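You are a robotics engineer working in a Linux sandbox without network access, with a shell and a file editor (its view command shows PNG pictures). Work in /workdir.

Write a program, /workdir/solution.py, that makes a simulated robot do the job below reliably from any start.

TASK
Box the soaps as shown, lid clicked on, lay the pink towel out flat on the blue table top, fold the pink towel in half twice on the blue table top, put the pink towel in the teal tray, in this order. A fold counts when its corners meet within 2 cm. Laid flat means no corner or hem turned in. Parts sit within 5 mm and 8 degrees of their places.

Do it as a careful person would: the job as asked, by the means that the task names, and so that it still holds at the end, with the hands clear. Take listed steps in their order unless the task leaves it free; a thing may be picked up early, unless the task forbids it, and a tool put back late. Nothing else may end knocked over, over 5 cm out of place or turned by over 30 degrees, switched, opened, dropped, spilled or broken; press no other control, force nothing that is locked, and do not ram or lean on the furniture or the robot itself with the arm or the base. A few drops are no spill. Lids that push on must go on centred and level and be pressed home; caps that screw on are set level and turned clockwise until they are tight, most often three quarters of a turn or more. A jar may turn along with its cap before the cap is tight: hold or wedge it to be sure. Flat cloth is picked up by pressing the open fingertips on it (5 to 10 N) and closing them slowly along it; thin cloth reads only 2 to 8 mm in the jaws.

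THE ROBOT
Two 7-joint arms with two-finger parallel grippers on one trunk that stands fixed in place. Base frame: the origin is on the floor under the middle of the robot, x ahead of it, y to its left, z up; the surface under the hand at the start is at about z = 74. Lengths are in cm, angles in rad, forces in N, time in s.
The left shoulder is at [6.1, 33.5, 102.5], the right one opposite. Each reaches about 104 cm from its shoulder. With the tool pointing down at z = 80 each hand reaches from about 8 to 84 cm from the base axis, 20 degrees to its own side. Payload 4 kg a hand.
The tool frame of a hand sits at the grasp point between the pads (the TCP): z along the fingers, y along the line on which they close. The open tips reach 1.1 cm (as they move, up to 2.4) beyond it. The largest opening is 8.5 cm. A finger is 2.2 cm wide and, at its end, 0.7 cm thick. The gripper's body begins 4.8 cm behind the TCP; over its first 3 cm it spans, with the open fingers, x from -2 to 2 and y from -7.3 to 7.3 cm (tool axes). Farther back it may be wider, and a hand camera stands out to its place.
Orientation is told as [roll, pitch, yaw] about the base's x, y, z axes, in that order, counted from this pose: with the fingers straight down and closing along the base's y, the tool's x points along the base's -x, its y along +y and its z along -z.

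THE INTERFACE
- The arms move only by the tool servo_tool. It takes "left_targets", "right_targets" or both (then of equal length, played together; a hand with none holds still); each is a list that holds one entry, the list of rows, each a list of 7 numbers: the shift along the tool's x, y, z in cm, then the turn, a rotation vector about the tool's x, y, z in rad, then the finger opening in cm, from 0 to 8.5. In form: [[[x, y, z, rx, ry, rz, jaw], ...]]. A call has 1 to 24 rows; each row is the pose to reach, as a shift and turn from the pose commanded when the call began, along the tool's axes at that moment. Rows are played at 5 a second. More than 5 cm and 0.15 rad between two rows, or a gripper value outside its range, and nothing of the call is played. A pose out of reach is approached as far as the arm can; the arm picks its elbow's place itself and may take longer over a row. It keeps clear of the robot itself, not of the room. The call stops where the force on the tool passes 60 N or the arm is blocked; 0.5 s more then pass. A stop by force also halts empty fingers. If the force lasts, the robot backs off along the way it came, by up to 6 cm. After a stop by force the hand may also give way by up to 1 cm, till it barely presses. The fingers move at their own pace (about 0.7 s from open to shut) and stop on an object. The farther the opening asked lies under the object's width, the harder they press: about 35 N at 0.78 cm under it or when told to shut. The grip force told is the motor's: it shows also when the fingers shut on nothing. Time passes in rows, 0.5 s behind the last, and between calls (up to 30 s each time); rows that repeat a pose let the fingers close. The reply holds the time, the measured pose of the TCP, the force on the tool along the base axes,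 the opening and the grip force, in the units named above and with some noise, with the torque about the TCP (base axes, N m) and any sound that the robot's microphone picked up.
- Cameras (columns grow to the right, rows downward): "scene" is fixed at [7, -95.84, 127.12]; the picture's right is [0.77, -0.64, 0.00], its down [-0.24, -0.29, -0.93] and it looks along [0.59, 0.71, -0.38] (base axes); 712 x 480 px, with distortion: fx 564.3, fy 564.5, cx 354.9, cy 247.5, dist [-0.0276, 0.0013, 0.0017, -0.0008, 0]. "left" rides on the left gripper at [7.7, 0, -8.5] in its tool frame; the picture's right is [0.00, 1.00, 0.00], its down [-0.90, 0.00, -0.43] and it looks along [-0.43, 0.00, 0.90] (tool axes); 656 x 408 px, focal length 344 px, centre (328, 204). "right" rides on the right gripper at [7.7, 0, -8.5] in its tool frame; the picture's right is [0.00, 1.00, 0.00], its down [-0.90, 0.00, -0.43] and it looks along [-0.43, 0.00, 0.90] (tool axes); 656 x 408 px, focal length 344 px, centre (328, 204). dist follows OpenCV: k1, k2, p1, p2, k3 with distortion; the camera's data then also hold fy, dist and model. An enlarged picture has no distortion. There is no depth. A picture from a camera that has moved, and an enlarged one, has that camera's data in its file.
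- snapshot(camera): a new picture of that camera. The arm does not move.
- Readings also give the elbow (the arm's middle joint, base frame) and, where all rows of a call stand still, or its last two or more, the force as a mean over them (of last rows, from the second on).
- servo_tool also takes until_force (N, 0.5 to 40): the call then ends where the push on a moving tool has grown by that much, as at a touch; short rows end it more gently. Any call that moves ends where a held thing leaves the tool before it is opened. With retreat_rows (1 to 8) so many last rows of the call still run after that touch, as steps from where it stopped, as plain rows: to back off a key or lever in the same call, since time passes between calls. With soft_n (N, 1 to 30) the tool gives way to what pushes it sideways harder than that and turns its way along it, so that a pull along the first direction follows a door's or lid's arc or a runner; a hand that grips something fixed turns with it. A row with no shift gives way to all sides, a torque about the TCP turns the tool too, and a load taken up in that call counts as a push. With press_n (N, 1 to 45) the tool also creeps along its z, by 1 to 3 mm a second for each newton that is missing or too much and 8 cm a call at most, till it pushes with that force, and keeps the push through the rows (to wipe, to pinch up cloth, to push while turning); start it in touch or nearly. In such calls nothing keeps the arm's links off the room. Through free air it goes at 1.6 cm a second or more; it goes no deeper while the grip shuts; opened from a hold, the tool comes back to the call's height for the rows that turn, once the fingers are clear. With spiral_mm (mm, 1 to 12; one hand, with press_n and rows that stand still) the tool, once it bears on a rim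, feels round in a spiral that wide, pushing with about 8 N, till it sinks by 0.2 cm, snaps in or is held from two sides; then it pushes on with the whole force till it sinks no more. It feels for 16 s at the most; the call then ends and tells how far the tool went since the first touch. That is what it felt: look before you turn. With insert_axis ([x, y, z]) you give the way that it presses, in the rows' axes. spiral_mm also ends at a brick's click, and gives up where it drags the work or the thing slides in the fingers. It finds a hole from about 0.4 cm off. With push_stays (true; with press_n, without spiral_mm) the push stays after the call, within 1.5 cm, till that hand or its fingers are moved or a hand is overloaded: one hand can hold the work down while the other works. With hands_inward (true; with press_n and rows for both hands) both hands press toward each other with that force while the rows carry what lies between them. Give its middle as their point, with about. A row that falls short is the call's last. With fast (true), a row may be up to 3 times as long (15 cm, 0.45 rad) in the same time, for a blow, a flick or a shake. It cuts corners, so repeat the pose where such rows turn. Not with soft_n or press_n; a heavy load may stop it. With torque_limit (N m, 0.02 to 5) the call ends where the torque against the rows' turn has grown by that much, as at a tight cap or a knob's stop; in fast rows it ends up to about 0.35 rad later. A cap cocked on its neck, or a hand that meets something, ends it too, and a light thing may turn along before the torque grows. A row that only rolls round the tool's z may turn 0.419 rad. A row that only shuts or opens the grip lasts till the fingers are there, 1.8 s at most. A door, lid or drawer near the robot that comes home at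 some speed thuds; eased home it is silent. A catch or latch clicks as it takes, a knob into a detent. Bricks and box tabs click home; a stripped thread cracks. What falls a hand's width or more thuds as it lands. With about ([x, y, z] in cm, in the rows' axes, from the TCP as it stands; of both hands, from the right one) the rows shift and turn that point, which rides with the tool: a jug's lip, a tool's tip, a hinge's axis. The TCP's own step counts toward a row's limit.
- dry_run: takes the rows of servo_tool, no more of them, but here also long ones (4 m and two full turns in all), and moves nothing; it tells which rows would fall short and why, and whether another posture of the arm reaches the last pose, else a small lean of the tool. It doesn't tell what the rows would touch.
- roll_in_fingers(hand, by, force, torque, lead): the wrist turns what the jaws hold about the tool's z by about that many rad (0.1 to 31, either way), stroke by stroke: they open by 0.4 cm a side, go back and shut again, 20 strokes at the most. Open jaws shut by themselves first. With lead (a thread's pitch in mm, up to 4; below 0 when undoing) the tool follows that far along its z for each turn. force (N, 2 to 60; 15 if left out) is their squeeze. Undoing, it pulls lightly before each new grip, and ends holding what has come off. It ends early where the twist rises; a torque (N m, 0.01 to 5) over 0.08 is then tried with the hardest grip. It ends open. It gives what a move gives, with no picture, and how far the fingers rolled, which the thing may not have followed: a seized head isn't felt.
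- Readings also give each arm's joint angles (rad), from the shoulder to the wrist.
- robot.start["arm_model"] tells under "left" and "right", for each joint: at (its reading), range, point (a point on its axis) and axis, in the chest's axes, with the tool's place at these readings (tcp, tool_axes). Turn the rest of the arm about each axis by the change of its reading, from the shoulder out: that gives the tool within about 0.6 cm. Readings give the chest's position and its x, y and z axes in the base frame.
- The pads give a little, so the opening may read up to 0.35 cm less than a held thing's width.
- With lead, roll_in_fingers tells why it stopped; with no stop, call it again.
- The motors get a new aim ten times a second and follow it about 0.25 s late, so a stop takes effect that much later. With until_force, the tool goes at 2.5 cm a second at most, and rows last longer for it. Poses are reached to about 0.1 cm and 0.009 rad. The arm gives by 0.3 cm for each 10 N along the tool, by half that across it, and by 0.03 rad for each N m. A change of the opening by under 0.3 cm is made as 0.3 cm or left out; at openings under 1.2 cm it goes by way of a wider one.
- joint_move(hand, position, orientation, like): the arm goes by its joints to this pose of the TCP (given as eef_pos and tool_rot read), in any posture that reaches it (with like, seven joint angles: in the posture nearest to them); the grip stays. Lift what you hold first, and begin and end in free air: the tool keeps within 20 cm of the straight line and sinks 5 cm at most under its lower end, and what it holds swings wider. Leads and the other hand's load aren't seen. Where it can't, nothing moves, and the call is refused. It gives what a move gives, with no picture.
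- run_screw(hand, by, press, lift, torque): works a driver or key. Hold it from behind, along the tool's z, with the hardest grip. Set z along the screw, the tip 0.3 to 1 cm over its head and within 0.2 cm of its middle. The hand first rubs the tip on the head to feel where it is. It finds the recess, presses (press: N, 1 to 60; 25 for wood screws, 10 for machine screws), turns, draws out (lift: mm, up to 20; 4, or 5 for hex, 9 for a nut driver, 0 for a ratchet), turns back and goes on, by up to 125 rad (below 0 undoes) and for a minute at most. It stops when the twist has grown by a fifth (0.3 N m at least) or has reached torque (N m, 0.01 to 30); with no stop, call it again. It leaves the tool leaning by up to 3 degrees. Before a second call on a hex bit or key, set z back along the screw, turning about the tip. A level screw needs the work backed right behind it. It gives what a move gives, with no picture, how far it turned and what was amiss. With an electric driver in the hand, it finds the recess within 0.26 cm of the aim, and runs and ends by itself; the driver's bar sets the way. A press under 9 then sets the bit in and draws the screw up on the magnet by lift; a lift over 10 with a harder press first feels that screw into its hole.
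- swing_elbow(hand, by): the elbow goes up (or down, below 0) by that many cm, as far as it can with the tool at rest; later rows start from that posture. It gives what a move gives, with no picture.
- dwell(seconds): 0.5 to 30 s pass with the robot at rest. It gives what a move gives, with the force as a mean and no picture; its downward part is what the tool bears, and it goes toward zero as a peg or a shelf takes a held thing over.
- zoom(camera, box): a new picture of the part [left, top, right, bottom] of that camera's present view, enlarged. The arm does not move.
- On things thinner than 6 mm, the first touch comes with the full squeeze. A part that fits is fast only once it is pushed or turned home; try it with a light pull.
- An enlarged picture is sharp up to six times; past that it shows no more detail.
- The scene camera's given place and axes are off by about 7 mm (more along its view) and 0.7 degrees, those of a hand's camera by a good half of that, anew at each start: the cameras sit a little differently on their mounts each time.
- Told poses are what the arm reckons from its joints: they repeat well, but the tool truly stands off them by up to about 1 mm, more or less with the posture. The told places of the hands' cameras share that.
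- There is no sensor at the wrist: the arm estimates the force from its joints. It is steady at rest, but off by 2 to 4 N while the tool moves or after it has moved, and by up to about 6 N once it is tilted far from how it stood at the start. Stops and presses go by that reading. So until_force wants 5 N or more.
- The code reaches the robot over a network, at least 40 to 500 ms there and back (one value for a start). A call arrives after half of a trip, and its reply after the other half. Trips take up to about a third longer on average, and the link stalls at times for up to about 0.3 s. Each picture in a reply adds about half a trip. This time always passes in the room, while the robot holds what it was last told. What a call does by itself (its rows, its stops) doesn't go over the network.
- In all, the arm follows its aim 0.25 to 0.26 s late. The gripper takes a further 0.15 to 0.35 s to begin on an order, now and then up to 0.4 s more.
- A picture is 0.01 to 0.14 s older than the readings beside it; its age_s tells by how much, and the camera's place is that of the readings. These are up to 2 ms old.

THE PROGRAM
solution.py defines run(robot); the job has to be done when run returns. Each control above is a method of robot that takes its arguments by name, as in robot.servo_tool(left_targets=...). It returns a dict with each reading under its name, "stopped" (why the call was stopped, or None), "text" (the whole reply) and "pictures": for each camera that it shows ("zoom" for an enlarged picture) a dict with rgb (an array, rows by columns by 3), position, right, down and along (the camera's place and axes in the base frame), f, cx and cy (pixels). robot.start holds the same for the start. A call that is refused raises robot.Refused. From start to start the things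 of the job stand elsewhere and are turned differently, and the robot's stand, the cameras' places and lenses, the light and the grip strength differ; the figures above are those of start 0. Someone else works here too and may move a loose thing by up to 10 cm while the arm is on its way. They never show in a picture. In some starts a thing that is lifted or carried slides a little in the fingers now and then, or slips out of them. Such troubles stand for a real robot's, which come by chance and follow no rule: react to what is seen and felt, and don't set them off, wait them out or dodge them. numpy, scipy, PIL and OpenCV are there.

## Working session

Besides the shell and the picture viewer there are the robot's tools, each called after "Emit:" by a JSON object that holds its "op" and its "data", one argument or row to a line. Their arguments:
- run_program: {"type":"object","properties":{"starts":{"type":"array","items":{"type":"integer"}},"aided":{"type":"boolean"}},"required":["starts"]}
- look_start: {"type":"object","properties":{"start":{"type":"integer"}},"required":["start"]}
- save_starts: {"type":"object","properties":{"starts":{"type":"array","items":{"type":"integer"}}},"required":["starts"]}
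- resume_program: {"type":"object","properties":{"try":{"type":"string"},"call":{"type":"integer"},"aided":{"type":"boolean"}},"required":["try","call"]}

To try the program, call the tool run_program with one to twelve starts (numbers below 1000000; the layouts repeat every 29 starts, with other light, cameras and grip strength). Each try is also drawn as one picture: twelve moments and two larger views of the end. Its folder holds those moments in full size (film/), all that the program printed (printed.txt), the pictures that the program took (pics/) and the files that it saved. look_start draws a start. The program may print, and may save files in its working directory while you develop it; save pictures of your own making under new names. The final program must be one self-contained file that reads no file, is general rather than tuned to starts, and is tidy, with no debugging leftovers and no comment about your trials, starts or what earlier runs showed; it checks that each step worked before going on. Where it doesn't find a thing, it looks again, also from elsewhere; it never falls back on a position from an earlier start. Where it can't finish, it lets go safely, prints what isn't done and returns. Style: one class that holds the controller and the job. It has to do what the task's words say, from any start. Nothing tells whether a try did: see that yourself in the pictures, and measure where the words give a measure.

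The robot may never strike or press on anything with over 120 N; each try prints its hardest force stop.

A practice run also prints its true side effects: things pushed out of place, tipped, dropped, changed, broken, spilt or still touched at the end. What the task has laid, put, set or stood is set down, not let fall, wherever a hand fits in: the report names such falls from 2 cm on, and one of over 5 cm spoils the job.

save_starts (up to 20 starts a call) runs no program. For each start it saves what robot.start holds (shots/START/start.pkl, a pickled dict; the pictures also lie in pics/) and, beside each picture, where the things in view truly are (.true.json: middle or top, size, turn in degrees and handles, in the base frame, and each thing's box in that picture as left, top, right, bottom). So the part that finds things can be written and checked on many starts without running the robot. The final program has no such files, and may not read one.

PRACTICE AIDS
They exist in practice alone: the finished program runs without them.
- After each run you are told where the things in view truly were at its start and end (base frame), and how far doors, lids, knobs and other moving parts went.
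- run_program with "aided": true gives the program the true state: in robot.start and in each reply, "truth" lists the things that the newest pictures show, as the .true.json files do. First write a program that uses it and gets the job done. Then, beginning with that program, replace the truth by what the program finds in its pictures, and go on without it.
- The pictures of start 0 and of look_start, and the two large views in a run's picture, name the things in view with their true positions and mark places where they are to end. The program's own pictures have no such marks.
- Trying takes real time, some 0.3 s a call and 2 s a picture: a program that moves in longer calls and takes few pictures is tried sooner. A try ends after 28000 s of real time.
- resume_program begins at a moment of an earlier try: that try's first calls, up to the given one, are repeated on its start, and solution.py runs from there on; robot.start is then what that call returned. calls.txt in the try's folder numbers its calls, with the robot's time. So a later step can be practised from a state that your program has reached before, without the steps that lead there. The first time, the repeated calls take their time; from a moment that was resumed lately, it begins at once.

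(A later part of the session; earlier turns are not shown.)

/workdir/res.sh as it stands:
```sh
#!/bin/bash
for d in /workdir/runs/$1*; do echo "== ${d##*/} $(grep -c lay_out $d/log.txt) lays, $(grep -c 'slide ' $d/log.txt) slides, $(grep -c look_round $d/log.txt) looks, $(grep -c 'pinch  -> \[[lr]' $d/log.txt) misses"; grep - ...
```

```bash
cd /workdir; ./res.sh 049 | head -200; wc -l src/*.py
```

```text
== 049_start11 9 lays, 0 slides, 1 looks, 1 misses
FLAT open 1.00 top 74.70 t 495
HALF True gaps [1.0,1.0] est [1.2,1.2] L,R [[0.3,-1.0],[0.8,-0.6]] crept [[0.5,0.1],[0.4,-0.0]]
FLAT open 1.00 top 74.70 t 774
HALF True gaps [1.2,0.1] est [1.4,0.6] L,R [[0.2,-1.2],[0.1,0.0]] crept [[0.1,0.1],[0.2,-0.1]]
QUARTER True gap 1.06 est [0.8] o/u/l [[0.1,-0.4],[0.7,-0.8],[-0.0,-0.1]] z [2.6,1.4,1.0,0.3]
FINAL False gap 1.04 est [] o/u/l [[-0.2,0.6],[0.1,-0.4],[-0.3,0.2]] z [3.1,2.1,1.5,0.7]
FLAT open 1.00 top 75.20 t 1286
HALF True gaps [1.5,0.5] est [1.5,0.8] L,R [[0.2,-1.5],[0.5,-0.2]] crept [[0.1,0.3],[-0.3,0.2]]
QUARTER True gap 1.00 est [1.0] o/u/l [[-0.4,-0.3],[0.4,-0.9],[0.2,-0.4]] z [2.2,1.6,1.1,0.7]
FINAL False gap 0.98 est [] o/u/l [[-0.3,0.3],[0.1,-0.6],[-0.0,-0.2]] z [2.6,2.5,1.6,1.0]
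FLAT open 1.00 top 74.70 t 1844
HALF True gaps [1.0,1.1] est [1.3,1.1] L,R [[0.3,-1.0],[0.9,-0.6]] crept [[0.2,0.2],[0.3,0.2]]
QUARTER True gap 1.06 est [1.1] o/u/l [[0.4,-0.7],[0.8,-0.7],[0.5,-0.8]] z [2.3,1.5,0.9,0.3]
FINAL True gap 1.00 est [0.8] o/u/l [[-0.2,0.2],[0.1,-0.4],[-0.1,-0.8]] z [3.1,2.3,1.8,0.7]
END 03:43:33 2074.90 2983 steps 4
== 049_start13 16 lays, 1 slides, 0 looks, 5 misses
FLAT open 1.00 top 74.60 t 452
HALF True gaps [1.5,1.5] est [1.6,1.7] L,R [[0.1,-1.5],[1.4,-0.6]] crept [[1.1,0.2],[0.4,-0.1]]
QUARTER True gap 1.70 est [1.9] o/u/l [[-0.0,-0.7],[0.7,-1.5],[0.6,-1.4]] z [2.0,1.5,1.0,0.3]
FLAT open 1.00 top 74.80 t 1065
HALF False gaps [1.5,0.7] est [2.0] L,R [[0.9,-1.2],[0.7,-0.1]] crept [[0.3,-0.3],[-0.0,-0.5]]
FLAT open 1.00 top 75.00 t 1354
HALF True gaps [1.1,0.9] est [1.4,0.4] L,R [[-0.5,-1.0],[0.4,-0.8]] crept [[0.4,-0.2],[0.6,-0.1]]
QUARTER False gap 1.78 est [2.1] o/u/l [[-0.1,-1.5],[1.5,-1.0],[0.7,-0.3]] z [2.8,1.1,1.0,0.4]
FLAT open 1.00 top 74.90 t 1783
HALF False gaps [1.5,1.3] est [2.1] L,R [[0.5,-1.4],[1.2,-0.6]] crept [[0.1,0.6],[-0.1,0.4]]
FLAT open 1.00 top 74.90 t 1926
HALF True gaps [1.2,1.0] est [1.7,1.3] L,R [[0.3,-1.2],[0.7,-0.7]] crept [[-0.1,-0.2],[-0.2,-0.4]]
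QUARTER True gap 2.14 est [1.6] o/u/l [[0.6,-1.1],[1.7,-1.3],[0.7,-0.7]] z [2.6,0.8,0.8,0.7]
FINAL False gap 1.98 est [] o/u/l [[-0.2,-0.0],[1.3,-1.3],[0.3,-0.7]] z [3.0,1.4,1.2,0.9]
FLAT open 1.00 top 75.10 t 2546
HALF True gaps [1.5,1.2] est [1.6,0.6] L,R [[-0.0,-1.5],[0.7,-1.0]] crept [[0.2,-0.1],[0.6,-0.4]]
QUARTER True gap 2.50 est [1.0] o/u/l [[1.0,-1.2],[2.0,-1.5],[0.8,-0.5]] z [2.7,1.4,0.9,0.3]
FINAL False gap 1.98 est [] o/u/l [[0.4,-0.1],[1.5,-1.3],[1.0,-0.6]] z [2.5,1.9,1.2,0.7]
FLAT open 1.00 top 74.70 t 3095
HALF True gaps [1.4,1.6] est [1.9,1.8] L,R [[0.8,-1.1],[1.5,-0.6]] crept [[0.5,0.3],[0.1,-0.2]]
QUARTER False gap 2.05 est [2.0] o/u/l [[0.8,-1.3],[1.5,-1.4],[0.6,-1.5]] z [2.0,1.5,0.9,0.5]
FLAT open 1.00 top 74.90 t 3490
HALF False gaps [1.6,1.2] est [2.1] L,R [[0.6,-1.5],[1.2,-0.3]] crept [[-0.1,0.7],[-0.1,0.3]]
END 04:20:26 3595.70 5193 steps 2
== 049_start14 18 lays, 1 slides, 1 looks, 1 misses
FLAT open 1.00 top 74.80 t 376
HALF False gaps [1.8,0.6] est [2.3] L,R [[0.8,-1.6],[0.5,-0.4]] crept [[-0.5,-0.1],[0.2,-0.2]]
FLAT open 1.00 top 74.50 t 706
HALF False gaps [1.7,0.2] est [2.1] L,R [[0.2,-1.7],[-0.1,-0.2]] crept [[0.5,0.3],[0.6,-0.0]]
FLAT open 1.00 top 75.30 t 971
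HALF False gaps [2.1,0.8] est [2.2] L,R [[1.3,-1.6],[0.7,-0.4]] crept [[-0.1,-0.3],[-0.2,-0.2]]
FLAT open 1.00 top 74.80 t 1236
HALF False gaps [1.7,1.1] est [2.0] L,R [[-0.0,-1.7],[0.7,-0.8]] crept [[0.2,0.0],[-1.1,0.7]]
FLAT open 0.99 top 75.20 t 1805
HALF True gaps [1.6,1.0] est [1.8,1.2] L,R [[0.5,-1.6],[0.7,-0.7]] crept [[0.3,-0.3],[-0.6,-0.4]]
QUARTER False gap 2.56 est [4.2] o/u/l [[-0.1,-2.4],[0.9,-2.4],[0.6,-0.7]] z [2.5,1.5,1.1,0.3]
FLAT open 1.00 top 74.80 t 2168
HALF True gaps [1.4,1.2] est [1.8,1.4] L,R [[0.5,-1.3],[0.9,-0.8]] crept [[-0.3,0.7],[0.2,0.2]]
QUARTER True gap 1.56 est [1.5] o/u/l [[0.1,-0.7],[1.1,-1.1],[0.9,-0.9]] z [2.0,1.5,1.0,0.3]
FINAL True gap 0.92 est [0.2] o/u/l [[0.2,0.1],[0.5,-0.7],[0.3,-0.6]] z [2.9,2.6,2.0,1.0]
FLAT open 1.00 top 74.90 t 2754
HALF True gaps [1.1,0.9] est [1.3,1.3] L,R [[0.3,-1.1],[0.8,-0.5]] crept [[0.4,-0.1],[0.4,-0.3]]
QUARTER True gap 1.70 est [1.5] o/u/l [[-0.2,-1.1],[0.8,-1.5],[0.5,-0.9]] z [2.6,1.5,1.1,0.3]
FINAL False gap 1.04 est [] o/u/l [[-0.4,-0.3],[0.2,-1.0],[0.3,-0.7]] z [3.5,2.8,1.9,0.7]
FLAT open 1.00 top 74.90 t 3182
HALF False gaps [2.0,1.2] est [2.3] L,R [[0.2,-2.0],[0.9,-0.8]] crept [[0.0,0.0],[-0.5,0.1]]
END 04:12:48 3285.00 4737 steps 2
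== 049_start8 20 lays, 1 slides, 0 looks, 1 misses
FLAT open 0.99 top 74.90 t 285
HALF False gaps [1.8,1.2] est [2.3] L,R [[0.8,-1.6],[1.2,-0.1]] crept [[-0.6,0.6],[-0.5,0.2]]
FLAT open 1.00 top 74.70 t 563
HALF True gaps [1.0,0.7] est [1.1,0.9] L,R [[0.1,-1.0],[0.6,-0.3]] crept [[-0.1,-0.1],[0.2,0.3]]
QUARTER True gap 0.98 est [1.2] o/u/l [[-0.5,-0.6],[0.4,-0.9],[0.2,-0.5]] z [2.0,1.5,1.0,0.3]
FINAL False gap 1.61 est [] o/u/l [[0.8,1.4],[0.1,0.2],[0.4,0.2]] z [3.2,2.9,2.2,0.7]
FLAT open 1.00 top 75.40 t 991
HALF True gaps [1.6,0.7] est [1.7,0.9] L,R [[0.2,-1.6],[0.6,-0.4]] crept [[-0.7,0.1],[0.7,0.2]]
QUARTER False gap 1.14 est [2.1] o/u/l [[-0.5,0.0],[0.6,-0.3],[0.3,-0.7]] z [2.1,1.6,0.9,0.3]
FLAT open 0.99 top 75.10 t 1337
HALF True gaps [1.5,0.3] est [1.6,0.6] L,R [[0.1,-1.5],[0.3,0.0]] crept [[-0.1,-0.0],[0.3,0.1]]
QUARTER True gap 0.94 est [0.9] o/u/l [[-0.5,-0.1],[0.3,-0.6],[-0.0,-0.4]] z [2.1,1.5,0.9,0.3]
FINAL False gap 1.12 est [] o/u/l [[-0.3,0.7],[0.4,-0.2],[-0.1,-0.1]] z [3.0,2.6,1.9,0.7]
FLAT open 1.00 top 74.90 t 1894
HALF True gaps [1.7,1.0] est [1.8,1.2] L,R [[0.4,-1.6],[0.9,-0.5]] crept [[0.6,0.4],[0.2,-0.3]]
QUARTER False gap 1.36 est [2.1] o/u/l [[0.2,-1.0],[0.4,-1.3],[0.4,-0.8]] z [3.2,1.5,1.0,0.3]
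FLAT open 1.00 top 75.60 t 2182
HALF True gaps [1.6,0.8] est [1.6,0.9] L,R [[0.0,-1.6],[0.7,-0.3]] crept [[-0.4,0.1],[0.6,0.0]]
QUARTER True gap 1.42 est [1.1] o/u/l [[0.2,-0.6],[1.1,-0.9],[0.3,-0.7]] z [2.8,1.6,1.0,0.5]
FINAL False gap 1.53 est [] o/u/l [[-0.9,0.4],[0.3,-0.5],[-0.2,-0.5]] z [3.0,3.1,2.3,1.3]
FLAT open 1.00 top 75.40 t 2912
HALF True gaps [1.6,1.4] est [1.6,0.9] L,R [[-0.4,-1.5],[-1.3,-0.4]] crept [[0.3,0.2],[0.6,0.2]]
QUARTER False gap 3.12 est [2.5] o/u/l [[1.1,0.7],[2.5,-0.6],[0.1,1.5]] z [1.8,1.1,0.8,0.3]
FLAT open 1.00 top 75.70 t 3289
HALF False gaps [1.7,1.7] est [1.8,2.1] L,R [[0.1,-1.7],[1.7,-0.3]] crept [[0.1,0.1],[0.2,-0.4]]
END 04:17:40 3388.90 5030 steps 2
   28 src/a_head.py
   40 src/b1_geom.py
  110 src/b2_shapes.py
  195 src/c_motion.py
  213 src/d_vision.py
   86 src/e_survey.py
  374 src/f_soap.py
  121 src/g_towel_eye.py
  238 src/h_towel.py
  119 src/i_fold.py
  112 src/j_tray.py
   47 src/k_job.py
 1683 total
```

```bash
cd /workdir; cat src/a_head.py src/b1_geom.py src/b2_shapes.py src/c_motion.py
```

```text
"""Box the soaps, then spread the towel, fold it twice and put it in the tray.

Lengths are in cm, angles in rad, places in the robot's base frame. A hand's pose is
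[x, y, z, yaw, lean x, lean y, jaw]: yaw is pi with the camera on the far side, and the
lean is the way the fingers point off the vertical. A thing's place is [x, y, yaw].
"""
import itertools
import math
from types import SimpleNamespace as Record

import cv2
import numpy as np
from scipy import ndimage
from scipy.optimize import least_squares
from scipy.spatial import KDTree
from scipy.spatial.distance import pdist
from scipy.spatial.transform import Rotation

PI = math.pi
HANDS = ("left", "right")
SIDE = {"left": 1.0, "right": -1.0}
POINTING_DOWN = np.diag([-1.0, 1.0, -1.0])
UPRIGHT = (0.0, 0.0)

TABLE = 74.0
WRIST = 31.0        # from the TCP back to the middle of the wrist
REACH = 71.5        # from the shoulder to the wrist, short of a straight elbow
OPEN = 8.5


def unit(vector):
    vector = np.asarray(vector, float)
    return vector / max(np.linalg.norm(vector), 1e-9)


def heading(angle):
    return np.array([np.cos(angle), np.sin(angle)])


def bearing(vector):
    return np.arctan2(vector[1], vector[0])


def leftward(vector):
    return np.array([-vector[1], vector[0]])


def nearest(angle, reference, period=2 * PI):
    """The angle, changed by whole periods to lie nearest to the reference."""
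    return (angle - reference + period / 2) % period - period / 2 + reference


def turn(*vector):
    return Rotation.from_rotvec(vector).as_matrix()


def tool_axes(yaw, lean=UPRIGHT):
    return turn(lean[1], -lean[0], 0) @ turn(0, 0, yaw) @ POINTING_DOWN


def yaw_and_lean(axes):
    lean = unit(axes[:2, 2]) * math.acos(min(1.0, -axes[2, 2]))
    return bearing((turn(lean[1], -lean[0], 0).T @ axes @ POINTING_DOWN)[:2, 0]), lean


def largest(mask):
    labels = ndimage.label(mask)[0]
    return labels == np.bincount(labels[mask]).argmax() if mask.any() else mask


def frame(position, axes):
    matrix = np.eye(4)
    matrix[:3, :3], matrix[:3, 3] = axes, position
    return matrix


def lying(point, yaw, height=TABLE):
    """The frame of a thing that stands level, with its foot at this height."""
    return frame([point[0], point[1], height], turn(0, 0, yaw))


def shifted(matrix, step):
    return frame([step[0], step[1], 0], np.eye(3)) @ matrix


def raised(matrix, height):
    return frame([*matrix[:2, 3], height], matrix[:3, :3])


def nudge(change):
    return frame(change[:3], turn(*change[3:]))


def carry(matrix, points):
    return np.asarray(points, float) @ matrix[:3, :3].T + matrix[:3, 3]


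def yaw_of(matrix):
    return bearing(matrix[:2, 0])


def box_distance(box, half, points):
    """From these points to the box with this middle frame; below zero inside it."""
    beyond = abs(carry(np.linalg.inv(box), points)) - half
    return np.linalg.norm(np.maximum(beyond, 0), axis=-1) + np.minimum(beyond.max(axis=-1), 0)


def block(length, width, foot, top, radius=0.0, upright_edges_only=False):
    """Points whose hull is a box with rounded edges."""
    rounding = radius * np.array([1, 1, not upright_edges_only])
    half = np.array([length, width, top - foot]) / 2 - rounding
    bulges = np.array([unit(way) for way in itertools.product((0, 1), repeat=3) if any(way)]) * rounding
    points = [np.array(signs) * (half + bulges) for signs in itertools.product((-1, 1), repeat=3)]
    return np.unique(np.concatenate(points) + [0, 0, (foot + top) / 2], axis=0)


def tip_length(jaw):
    """How far the fingertips reach beyond the TCP at this opening."""
    return 2.4 - 1.3 * (max(jaw, 0.0) / OPEN) ** 2.3


def fingers(jaw):
    """The pads and the links behind them, as convex pieces in the tool's frame."""
    face, tip = jaw / 2, tip_length(jaw)
    pad = [(1.1, face, tip), (1.1, face + 0.7, tip), (1.1, face, tip - 3.8), (1.1, face + 1.1, tip - 3.8)]
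    link = [(1.4, face, tip - 3.5), (1.4, face + 1.4, tip - 3.5), (1.9, face, tip - 4.8),
            (1.4, face + 3.1, tip - 4.8), (1.4, 6.9, -7.0), (1.9, 1.0, -7.0)]
    return [np.concatenate([np.array(piece) * [front, side, 1] for front in (-1, 1)])
            for piece in (pad, link) for side in (-1, 1)]


def kind(colour, size, *pieces):
    return Record(colour=colour, size=np.array(size), pieces=pieces)


KINDS = {
    "dish": kind("yellow", (14.4, 5.8, 2.2), block(14.4, 5.8, 0, 1.2, 0.05), block(13.7, 5.12, 1.2, 2.2)),
    "lid": kind("yellow", (14.4, 5.8, 2.8), block(14.4, 5.8, 0, 2.8, 0.2)),
    "box": kind("yellow", (14.4, 5.8, 4.0), block(14.4, 5.8, 0, 4.0, 0.2)),
    "grid": kind("white", (13.0, 4.4, 2.8), block(13.0, 4.2, 0.35, 0.5), block(0.3, 4.4, 0.5, 2.8)),
    "soap": kind("green", (5.8, 4.1, 2.5), block(5.75, 4.05, 0, 2.5, 0.55)),
    "tray": kind("teal", (22.0, 26.0, 3.5), block(21.9, 25.9, 0, 3.5, 1.7, True)),
}
# The leaflet's frame is in the middle of its foot, with x to the back: the card's corners, then its base's.
LEAFLET_HULL = np.array([[x, y, z] for x, z in ((0, 0), (13.5, 26.5), (19.3, 0)) for y in (-21.0, 21.0)])

# The hand behind its fingers, as balls in the tool's frame: x, y, z, radius.
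HAND_BALLS = np.array([[0, 0, -10, 4.2], [0, 0, -15, 4.7], [0, 0, -21, 4.7], [0, 0, -28, 5.2], [8.3, 0, -9.7, 2.3],
                       [6, 2.8, -16, 2.4], [6, -2.8, -16, 2.4], [-5, 0, -10.5, 2.4]])
# How each part is held: the tool's yaw on it, the fingertips' height over its foot, its width there, and the
# openings to come at it, to hold it and to let it go.
GRIPS = {
    "grid": Record(yaw=PI / 2, tips=1.2, width=0.3, wide=3.0, tight=0.0, loose=2.0),
    "soap": Record(yaw=0.0, tips=0.9, width=4.05, wide=6.4, tight=3.2, loose=5.2),
    "lid": Record(yaw=0.0, tips=1.0, width=5.75, wide=8.2, tight=5.0, loose=7.6),
    "box": Record(yaw=0.0, tips=1.8, width=5.75, wide=8.2, tight=5.0, loose=7.6),
}
# Where the parts' feet sit in the dish's frame.
GRID_SEAT, SOAP_SEATS, LID_SEAT = (0, 0, 0.4), ((3.3, 0, 0.9), (-3.3, 0, 0.9)), (0, 0, 1.2)
TOWEL, HALF, QUARTER = (37.5, 29.2), (38.2, 14.8), (19.3, 15.2)
SHEAR = {"left": 1.0, "right": 0.6}
SHORT = 6.4
MEETING = 1.9
OVERHANG = 3.4      # of the folded towel over the table's edge, for a finger to get under it
GRIP_INSET = 4.0    # of the hold on the folded towel, from its loose corners
TRAY_FLOOR = TABLE + 0.4
STEPS = ("box the soaps", "lay the towel out flat", "fold the towel in half twice", "put the towel in the tray")
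HOVER = 83.5        # of the TCP, for a close look
CARRY = 4.1         # of a carried part's foot over the table

# Hues (degrees) of log(red / green), log(blue / green), once the table top has TABLE_TINT.
TABLE_TINT = np.array([-0.18, 0.0, 0.16])
HUES = {"pink": (-15, 70), "blue": (105, 162), "teal": (162, 203), "green": (203, 257), "yellow": (257, 320)}
SHADED = {"yellow": "green", "green": "teal"}    # upright sides take on the table's blue
CELL = 0.25                                 # of the maps that pictures are turned into
ON_TABLE = np.array([3, 3, 0, 0, 0, 0.5])   # how far a fit may shift and turn a thing, in its own axes
ASKEW = np.array([2, 2, 1.5, 0.2, 0.2, 0.3])
MOUNT_SLACK = np.array([0.4, 0.4, 0.4, 0.007, 0.007, 0.007])


class SoapAndTowelJob:
    def __init__(self, robot):
        self.robot = robot
        self.reading = dict(robot.start)
        self.jaw = {hand: OPEN for hand in HANDS}
        chest = np.array(robot.start["chest position"])
        self.cast, self.stalk = {}, {}
        self.mount = {hand: np.zeros(6) for hand in HANDS}
        self.sounds = ""
        self.steps_done = 0
        self.table = self.leaflet = self.dish = self.tray = None
        self.loose, self.seated = [], []
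        self.held = self.grip = self.grip_seen = self.view = None
        self.lane = 4.0     # the y of the towel's middle when it is laid out
        self.cloth = self.clutter = np.zeros((0, 2))
        self.shoulder = {hand: chest + [6.1, 33.3 * SIDE[hand], 0] for hand in HANDS}

    # ------------------------------------------------------------------ arms

    def call(self, control, **arguments):
        reply = getattr(self.robot, control)(**arguments)
        self.reading.update(reply)
        return reply

    def position(self, hand):
        return np.array(self.reading[hand + "_eef_pos"], float)

    def axes(self, hand):
        return Rotation.from_euler("xyz", self.reading[hand + "_tool_rot"]).as_matrix() @ POINTING_DOWN

    def tool(self, hand):
        return frame(self.position(hand), self.axes(hand))

    def width(self, hand):
        return self.reading[hand + "_gripper_width"]

    def easy_yaw(self, hand, point):
        """The yaw that leaves the last joint in the middle of its range."""
        return PI + bearing(np.asarray(point[:2]) - self.shoulder[hand][:2])

    def pose(self, hand):
        position, (yaw, lean) = self.position(hand), yaw_and_lean(self.axes(hand))
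        wound = self.easy_yaw(hand, position) - SIDE[hand] * self.reading[hand + "_joint angles"][6]
        return np.array([*position, nearest(yaw, wound), *lean, self.jaw[hand]])

    def reaches(self, hand, point, lean=UPRIGHT):
        wrist = np.asarray(point) - WRIST * tool_axes(0, lean)[:, 2]
        return np.linalg.norm(wrist - self.shoulder[hand]) <= REACH

    def drawn_in(self, hand, point, lean):
        """The point, moved level toward the shoulder as far as the hand needs to get there."""
        inward = np.array([*unit((self.shoulder[hand] - point)[:2]), 0])
        return next((point + inward * step for step in np.arange(0, 6, 0.5) if self.reaches(hand, point + inward * step, lean)), point)

    def lean_to_reach(self, hand, point):
        """The least outward lean with which the hand gets there."""
        outward = unit((np.asarray(point) - self.shoulder[hand])[:2])
        return next((outward * lean for lean in np.arange(0, 0.9, 0.05) if self.reaches(hand, point, outward * lean)),
                    outward * 0.9)

    def move(self, ways, pace=4.0, rows=1, rest=0, **options):
        """Leads the hands through their waypoints together; tells whether they got to the end.

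        A waypoint may give "at" or "by", "yaw", "lean" and "jaw"; the rest stays as it is.
        """
        stops = {hand: [self.pose(hand)] for hand in ways}
        for hand, way in ways.items():
            for waypoint in way:
                pose = stops[hand][-1].copy()
                pose[:3] = waypoint.get("at", pose[:3] + waypoint.get("by", 0.0))
                if "yaw" in waypoint:
                    pose[3] = nearest(waypoint["yaw"], self.easy_yaw(hand, pose))
                pose[4:6] = waypoint.get("lean", pose[4:6])
                pose[6] = self.jaw[hand] = float(np.clip(waypoint.get("jaw", pose[6]), 0, OPEN))
                stops[hand].append(pose)
        stops = np.array(list(stops.values()))
        track = []
        for start, end in zip(stops.swapaxes(0, 1), stops.swapaxes(0, 1)[1:]):
            change = end - start
            shift = np.linalg.norm(change[:, :3], axis=1).max()
            twist = (abs(change[:, 3]) + np.linalg.norm(change[:, 4:6], axis=1)).max()
            count = max(rows, math.ceil(shift / pace), math.ceil(twist / 0.13))
            track += [start + change * k / count for k in range(1, count + 1)]
        track += [track[-1]] * rest
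        for first in range(0, len(track), 24):
            targets = {hand + "_targets": [[self.row(hand, poses[k]) for poses in track[first:first + 24]]]
                       for k, hand in enumerate(ways)}
            reply = self.call("servo_tool", **targets, **options)
            self.sounds += str(reply.get("heard") or "")
            if reply["stopped"] or any("out of reach" in key for key in reply):
                return False
        return True

    def row(self, hand, pose):
        back = self.axes(hand).T
        twist = Rotation.from_matrix(back @ tool_axes(pose[3], pose[4:6])).as_rotvec()
        shift = back @ (pose[:3] - self.position(hand))
        return [float(value) for value in (*shift, *twist, np.clip(pose[6], 0, OPEN))]

    def go(self, hand, *way, **options):
        return self.move({hand: way}, **options)

    def bear_down(self, hands, force):
        """Lets the hands sink till they rest on something; gives the reading that means this force there."""
        force += max(0.0, *(self.reading[hand + "_force"][2] - 1 for hand in hands))
        for _ in range(8):
            before = {hand: self.position(hand)[2] for hand in hands}
            self.move({hand: [{}] for hand in hands}, rows=7, press_n=force)
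            if all(before[hand] - self.position(hand)[2] < 0.2 for hand in hands):
                break
        return force

    def settle_posture(self, hand, point, yaw=PI, lean=UPRIGHT):
        """Goes to a pose high in free air by the joints, into the posture with the elbow on top."""
        pan = self.easy_yaw(hand, point) - PI
        roll = nearest(yaw, pan + PI) - pan - PI
        like = [-SIDE[hand] * pan, 0.3, 0.0, 1.7, 0.0, 1.1, -SIDE[hand] * roll]
        orientation = Rotation.from_matrix(tool_axes(yaw, lean) @ POINTING_DOWN).as_euler("xyz")
        try:
            self.call("joint_move", hand=hand, position=[float(value) for value in point],
                      orientation=orientation.tolist(), like=[float(value) for value in like])
        except self.robot.Refused:
            self.go(hand, dict(at=point, yaw=yaw, lean=lean))

    def is_wound_up(self, hand):
        angles = self.reading[hand + "_joint angles"]
        return abs(angles[2]) > 1.5 or abs(angles[4]) > 1.7 or angles[5] < 0

    def rise(self, hand, height):
        if self.position(hand)[2] < height - 0.3:
            point = [*self.position(hand)[:2], height]
            lean = self.pose(hand)[4:6]
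            self.go(hand, dict(at=point, lean=lean if self.reaches(hand, point, lean) else self.lean_to_reach(hand, point)))

    def stand_by(self, hand):
        """Takes the empty hand out of the way, to its own side."""
        self.rise(hand, 86)
        point = [46, 38 * SIDE[hand], 99]
        self.travel(hand, point, PI, jaw=OPEN)
        if self.is_wound_up(hand):
            self.settle_posture(hand, point)

    def get_ready(self, hand, height=86.0):
        """Lifts the empty hand, and mends the arm's posture where that has left the wrist near its stops."""
        self.rise(hand, height)
        if self.is_wound_up(hand):
            self.stand_by(hand)

    # ------------------------------------------------------------------ room to move

    def room(self, points, besides=(), cloth=True):
        """From these points to the nearest thing on the table."""
        points = np.asarray(points, float)
        slope = math.atan2(*LEAFLET_HULL[2, ::2])
        card = self.leaflet @ nudge([0, 0, 0, 0, slope, 0]) @ nudge([6, 0, 14.9, 0, 0, 0])
        gaps = [box_distance(card, [6, 21, 14.9], points)]
        for thing in self.loose + [self.dish, self.tray]:
            if thing is not None and not any(thing is other for other in (self.held, *besides)):
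                size = KINDS[thing.kind].size + [0, 0, 1.2 * (thing.kind == "dish")]
                gaps.append(box_distance(thing.frame @ nudge([0, 0, size[2] / 2, 0, 0, 0]), size / 2, points))
        for spots, height, margin in [(self.clutter, 3.8, 0.0)] + [(self.cloth, 4.5, 0.6)] * cloth:
            if len(spots):
                across = KDTree(spots).query(points[:, :2])[0]
                gaps.append(np.hypot(across, np.maximum(points[:, 2] - TABLE - height, 0)) - margin)
        return np.min(gaps, axis=0)

    def hand_room(self, point, yaw, lean, jaw, **ignored):
        balls = np.vstack([HAND_BALLS, np.pad(np.concatenate(fingers(jaw)), ((0, 0), (0, 1)))])
        tool = frame(point, tool_axes(yaw, lean))
        return (self.room(carry(tool, balls[:, :3]), **ignored) - balls[:, 3]).min()

    def travel(self, hand, point, yaw, lean=UPRIGHT, jaw=None, besides=(), **options):
        """Goes to a pose by the first of a few ways that keeps the hand clear."""
        start = self.pose(hand)
        goal = np.array([*point, nearest(yaw, self.easy_yaw(hand, point)), *lean, start[6] if jaw is None else jaw])
        inward = [-12, 0, 0, 0, 0, 0, 0]
        ways = [[goal], [np.r_[goal[:3], start[3], goal[4:]], goal], [np.r_[start[:3], goal[3], start[4:]], goal],
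                [start + inward, goal], [goal + inward, goal], [start + inward, goal + inward, goal]]

        def room(way):
            poses = np.concatenate([np.linspace(a, b, 9)[1:] for a, b in zip([start] + way, way)])
            return min([self.hand_room(pose[:3], pose[3], pose[4:6], pose[6], besides=besides, cloth=False)
                        for pose in poses[:-1]] + [1.5])

        way = ways[0] if room(ways[0]) >= 1.5 else max(ways, key=room)
        return self.go(hand, *[dict(at=pose[:3], yaw=pose[3], lean=pose[4:6], jaw=pose[6]) for pose in way], **options)

    def overlook(self, hand, point, height=104.0, lean=0.42):
        """A view from above, with this point on the table in the part that the fingers leave free."""
        place = [min(point[0] - (0.27 + lean - 0.42) * (height - 63), self.table.near + 26), point[1], height]
        self.get_ready(hand)
        self.travel(hand, place, PI, (lean, 0), OPEN)
        return self.look(hand)
```

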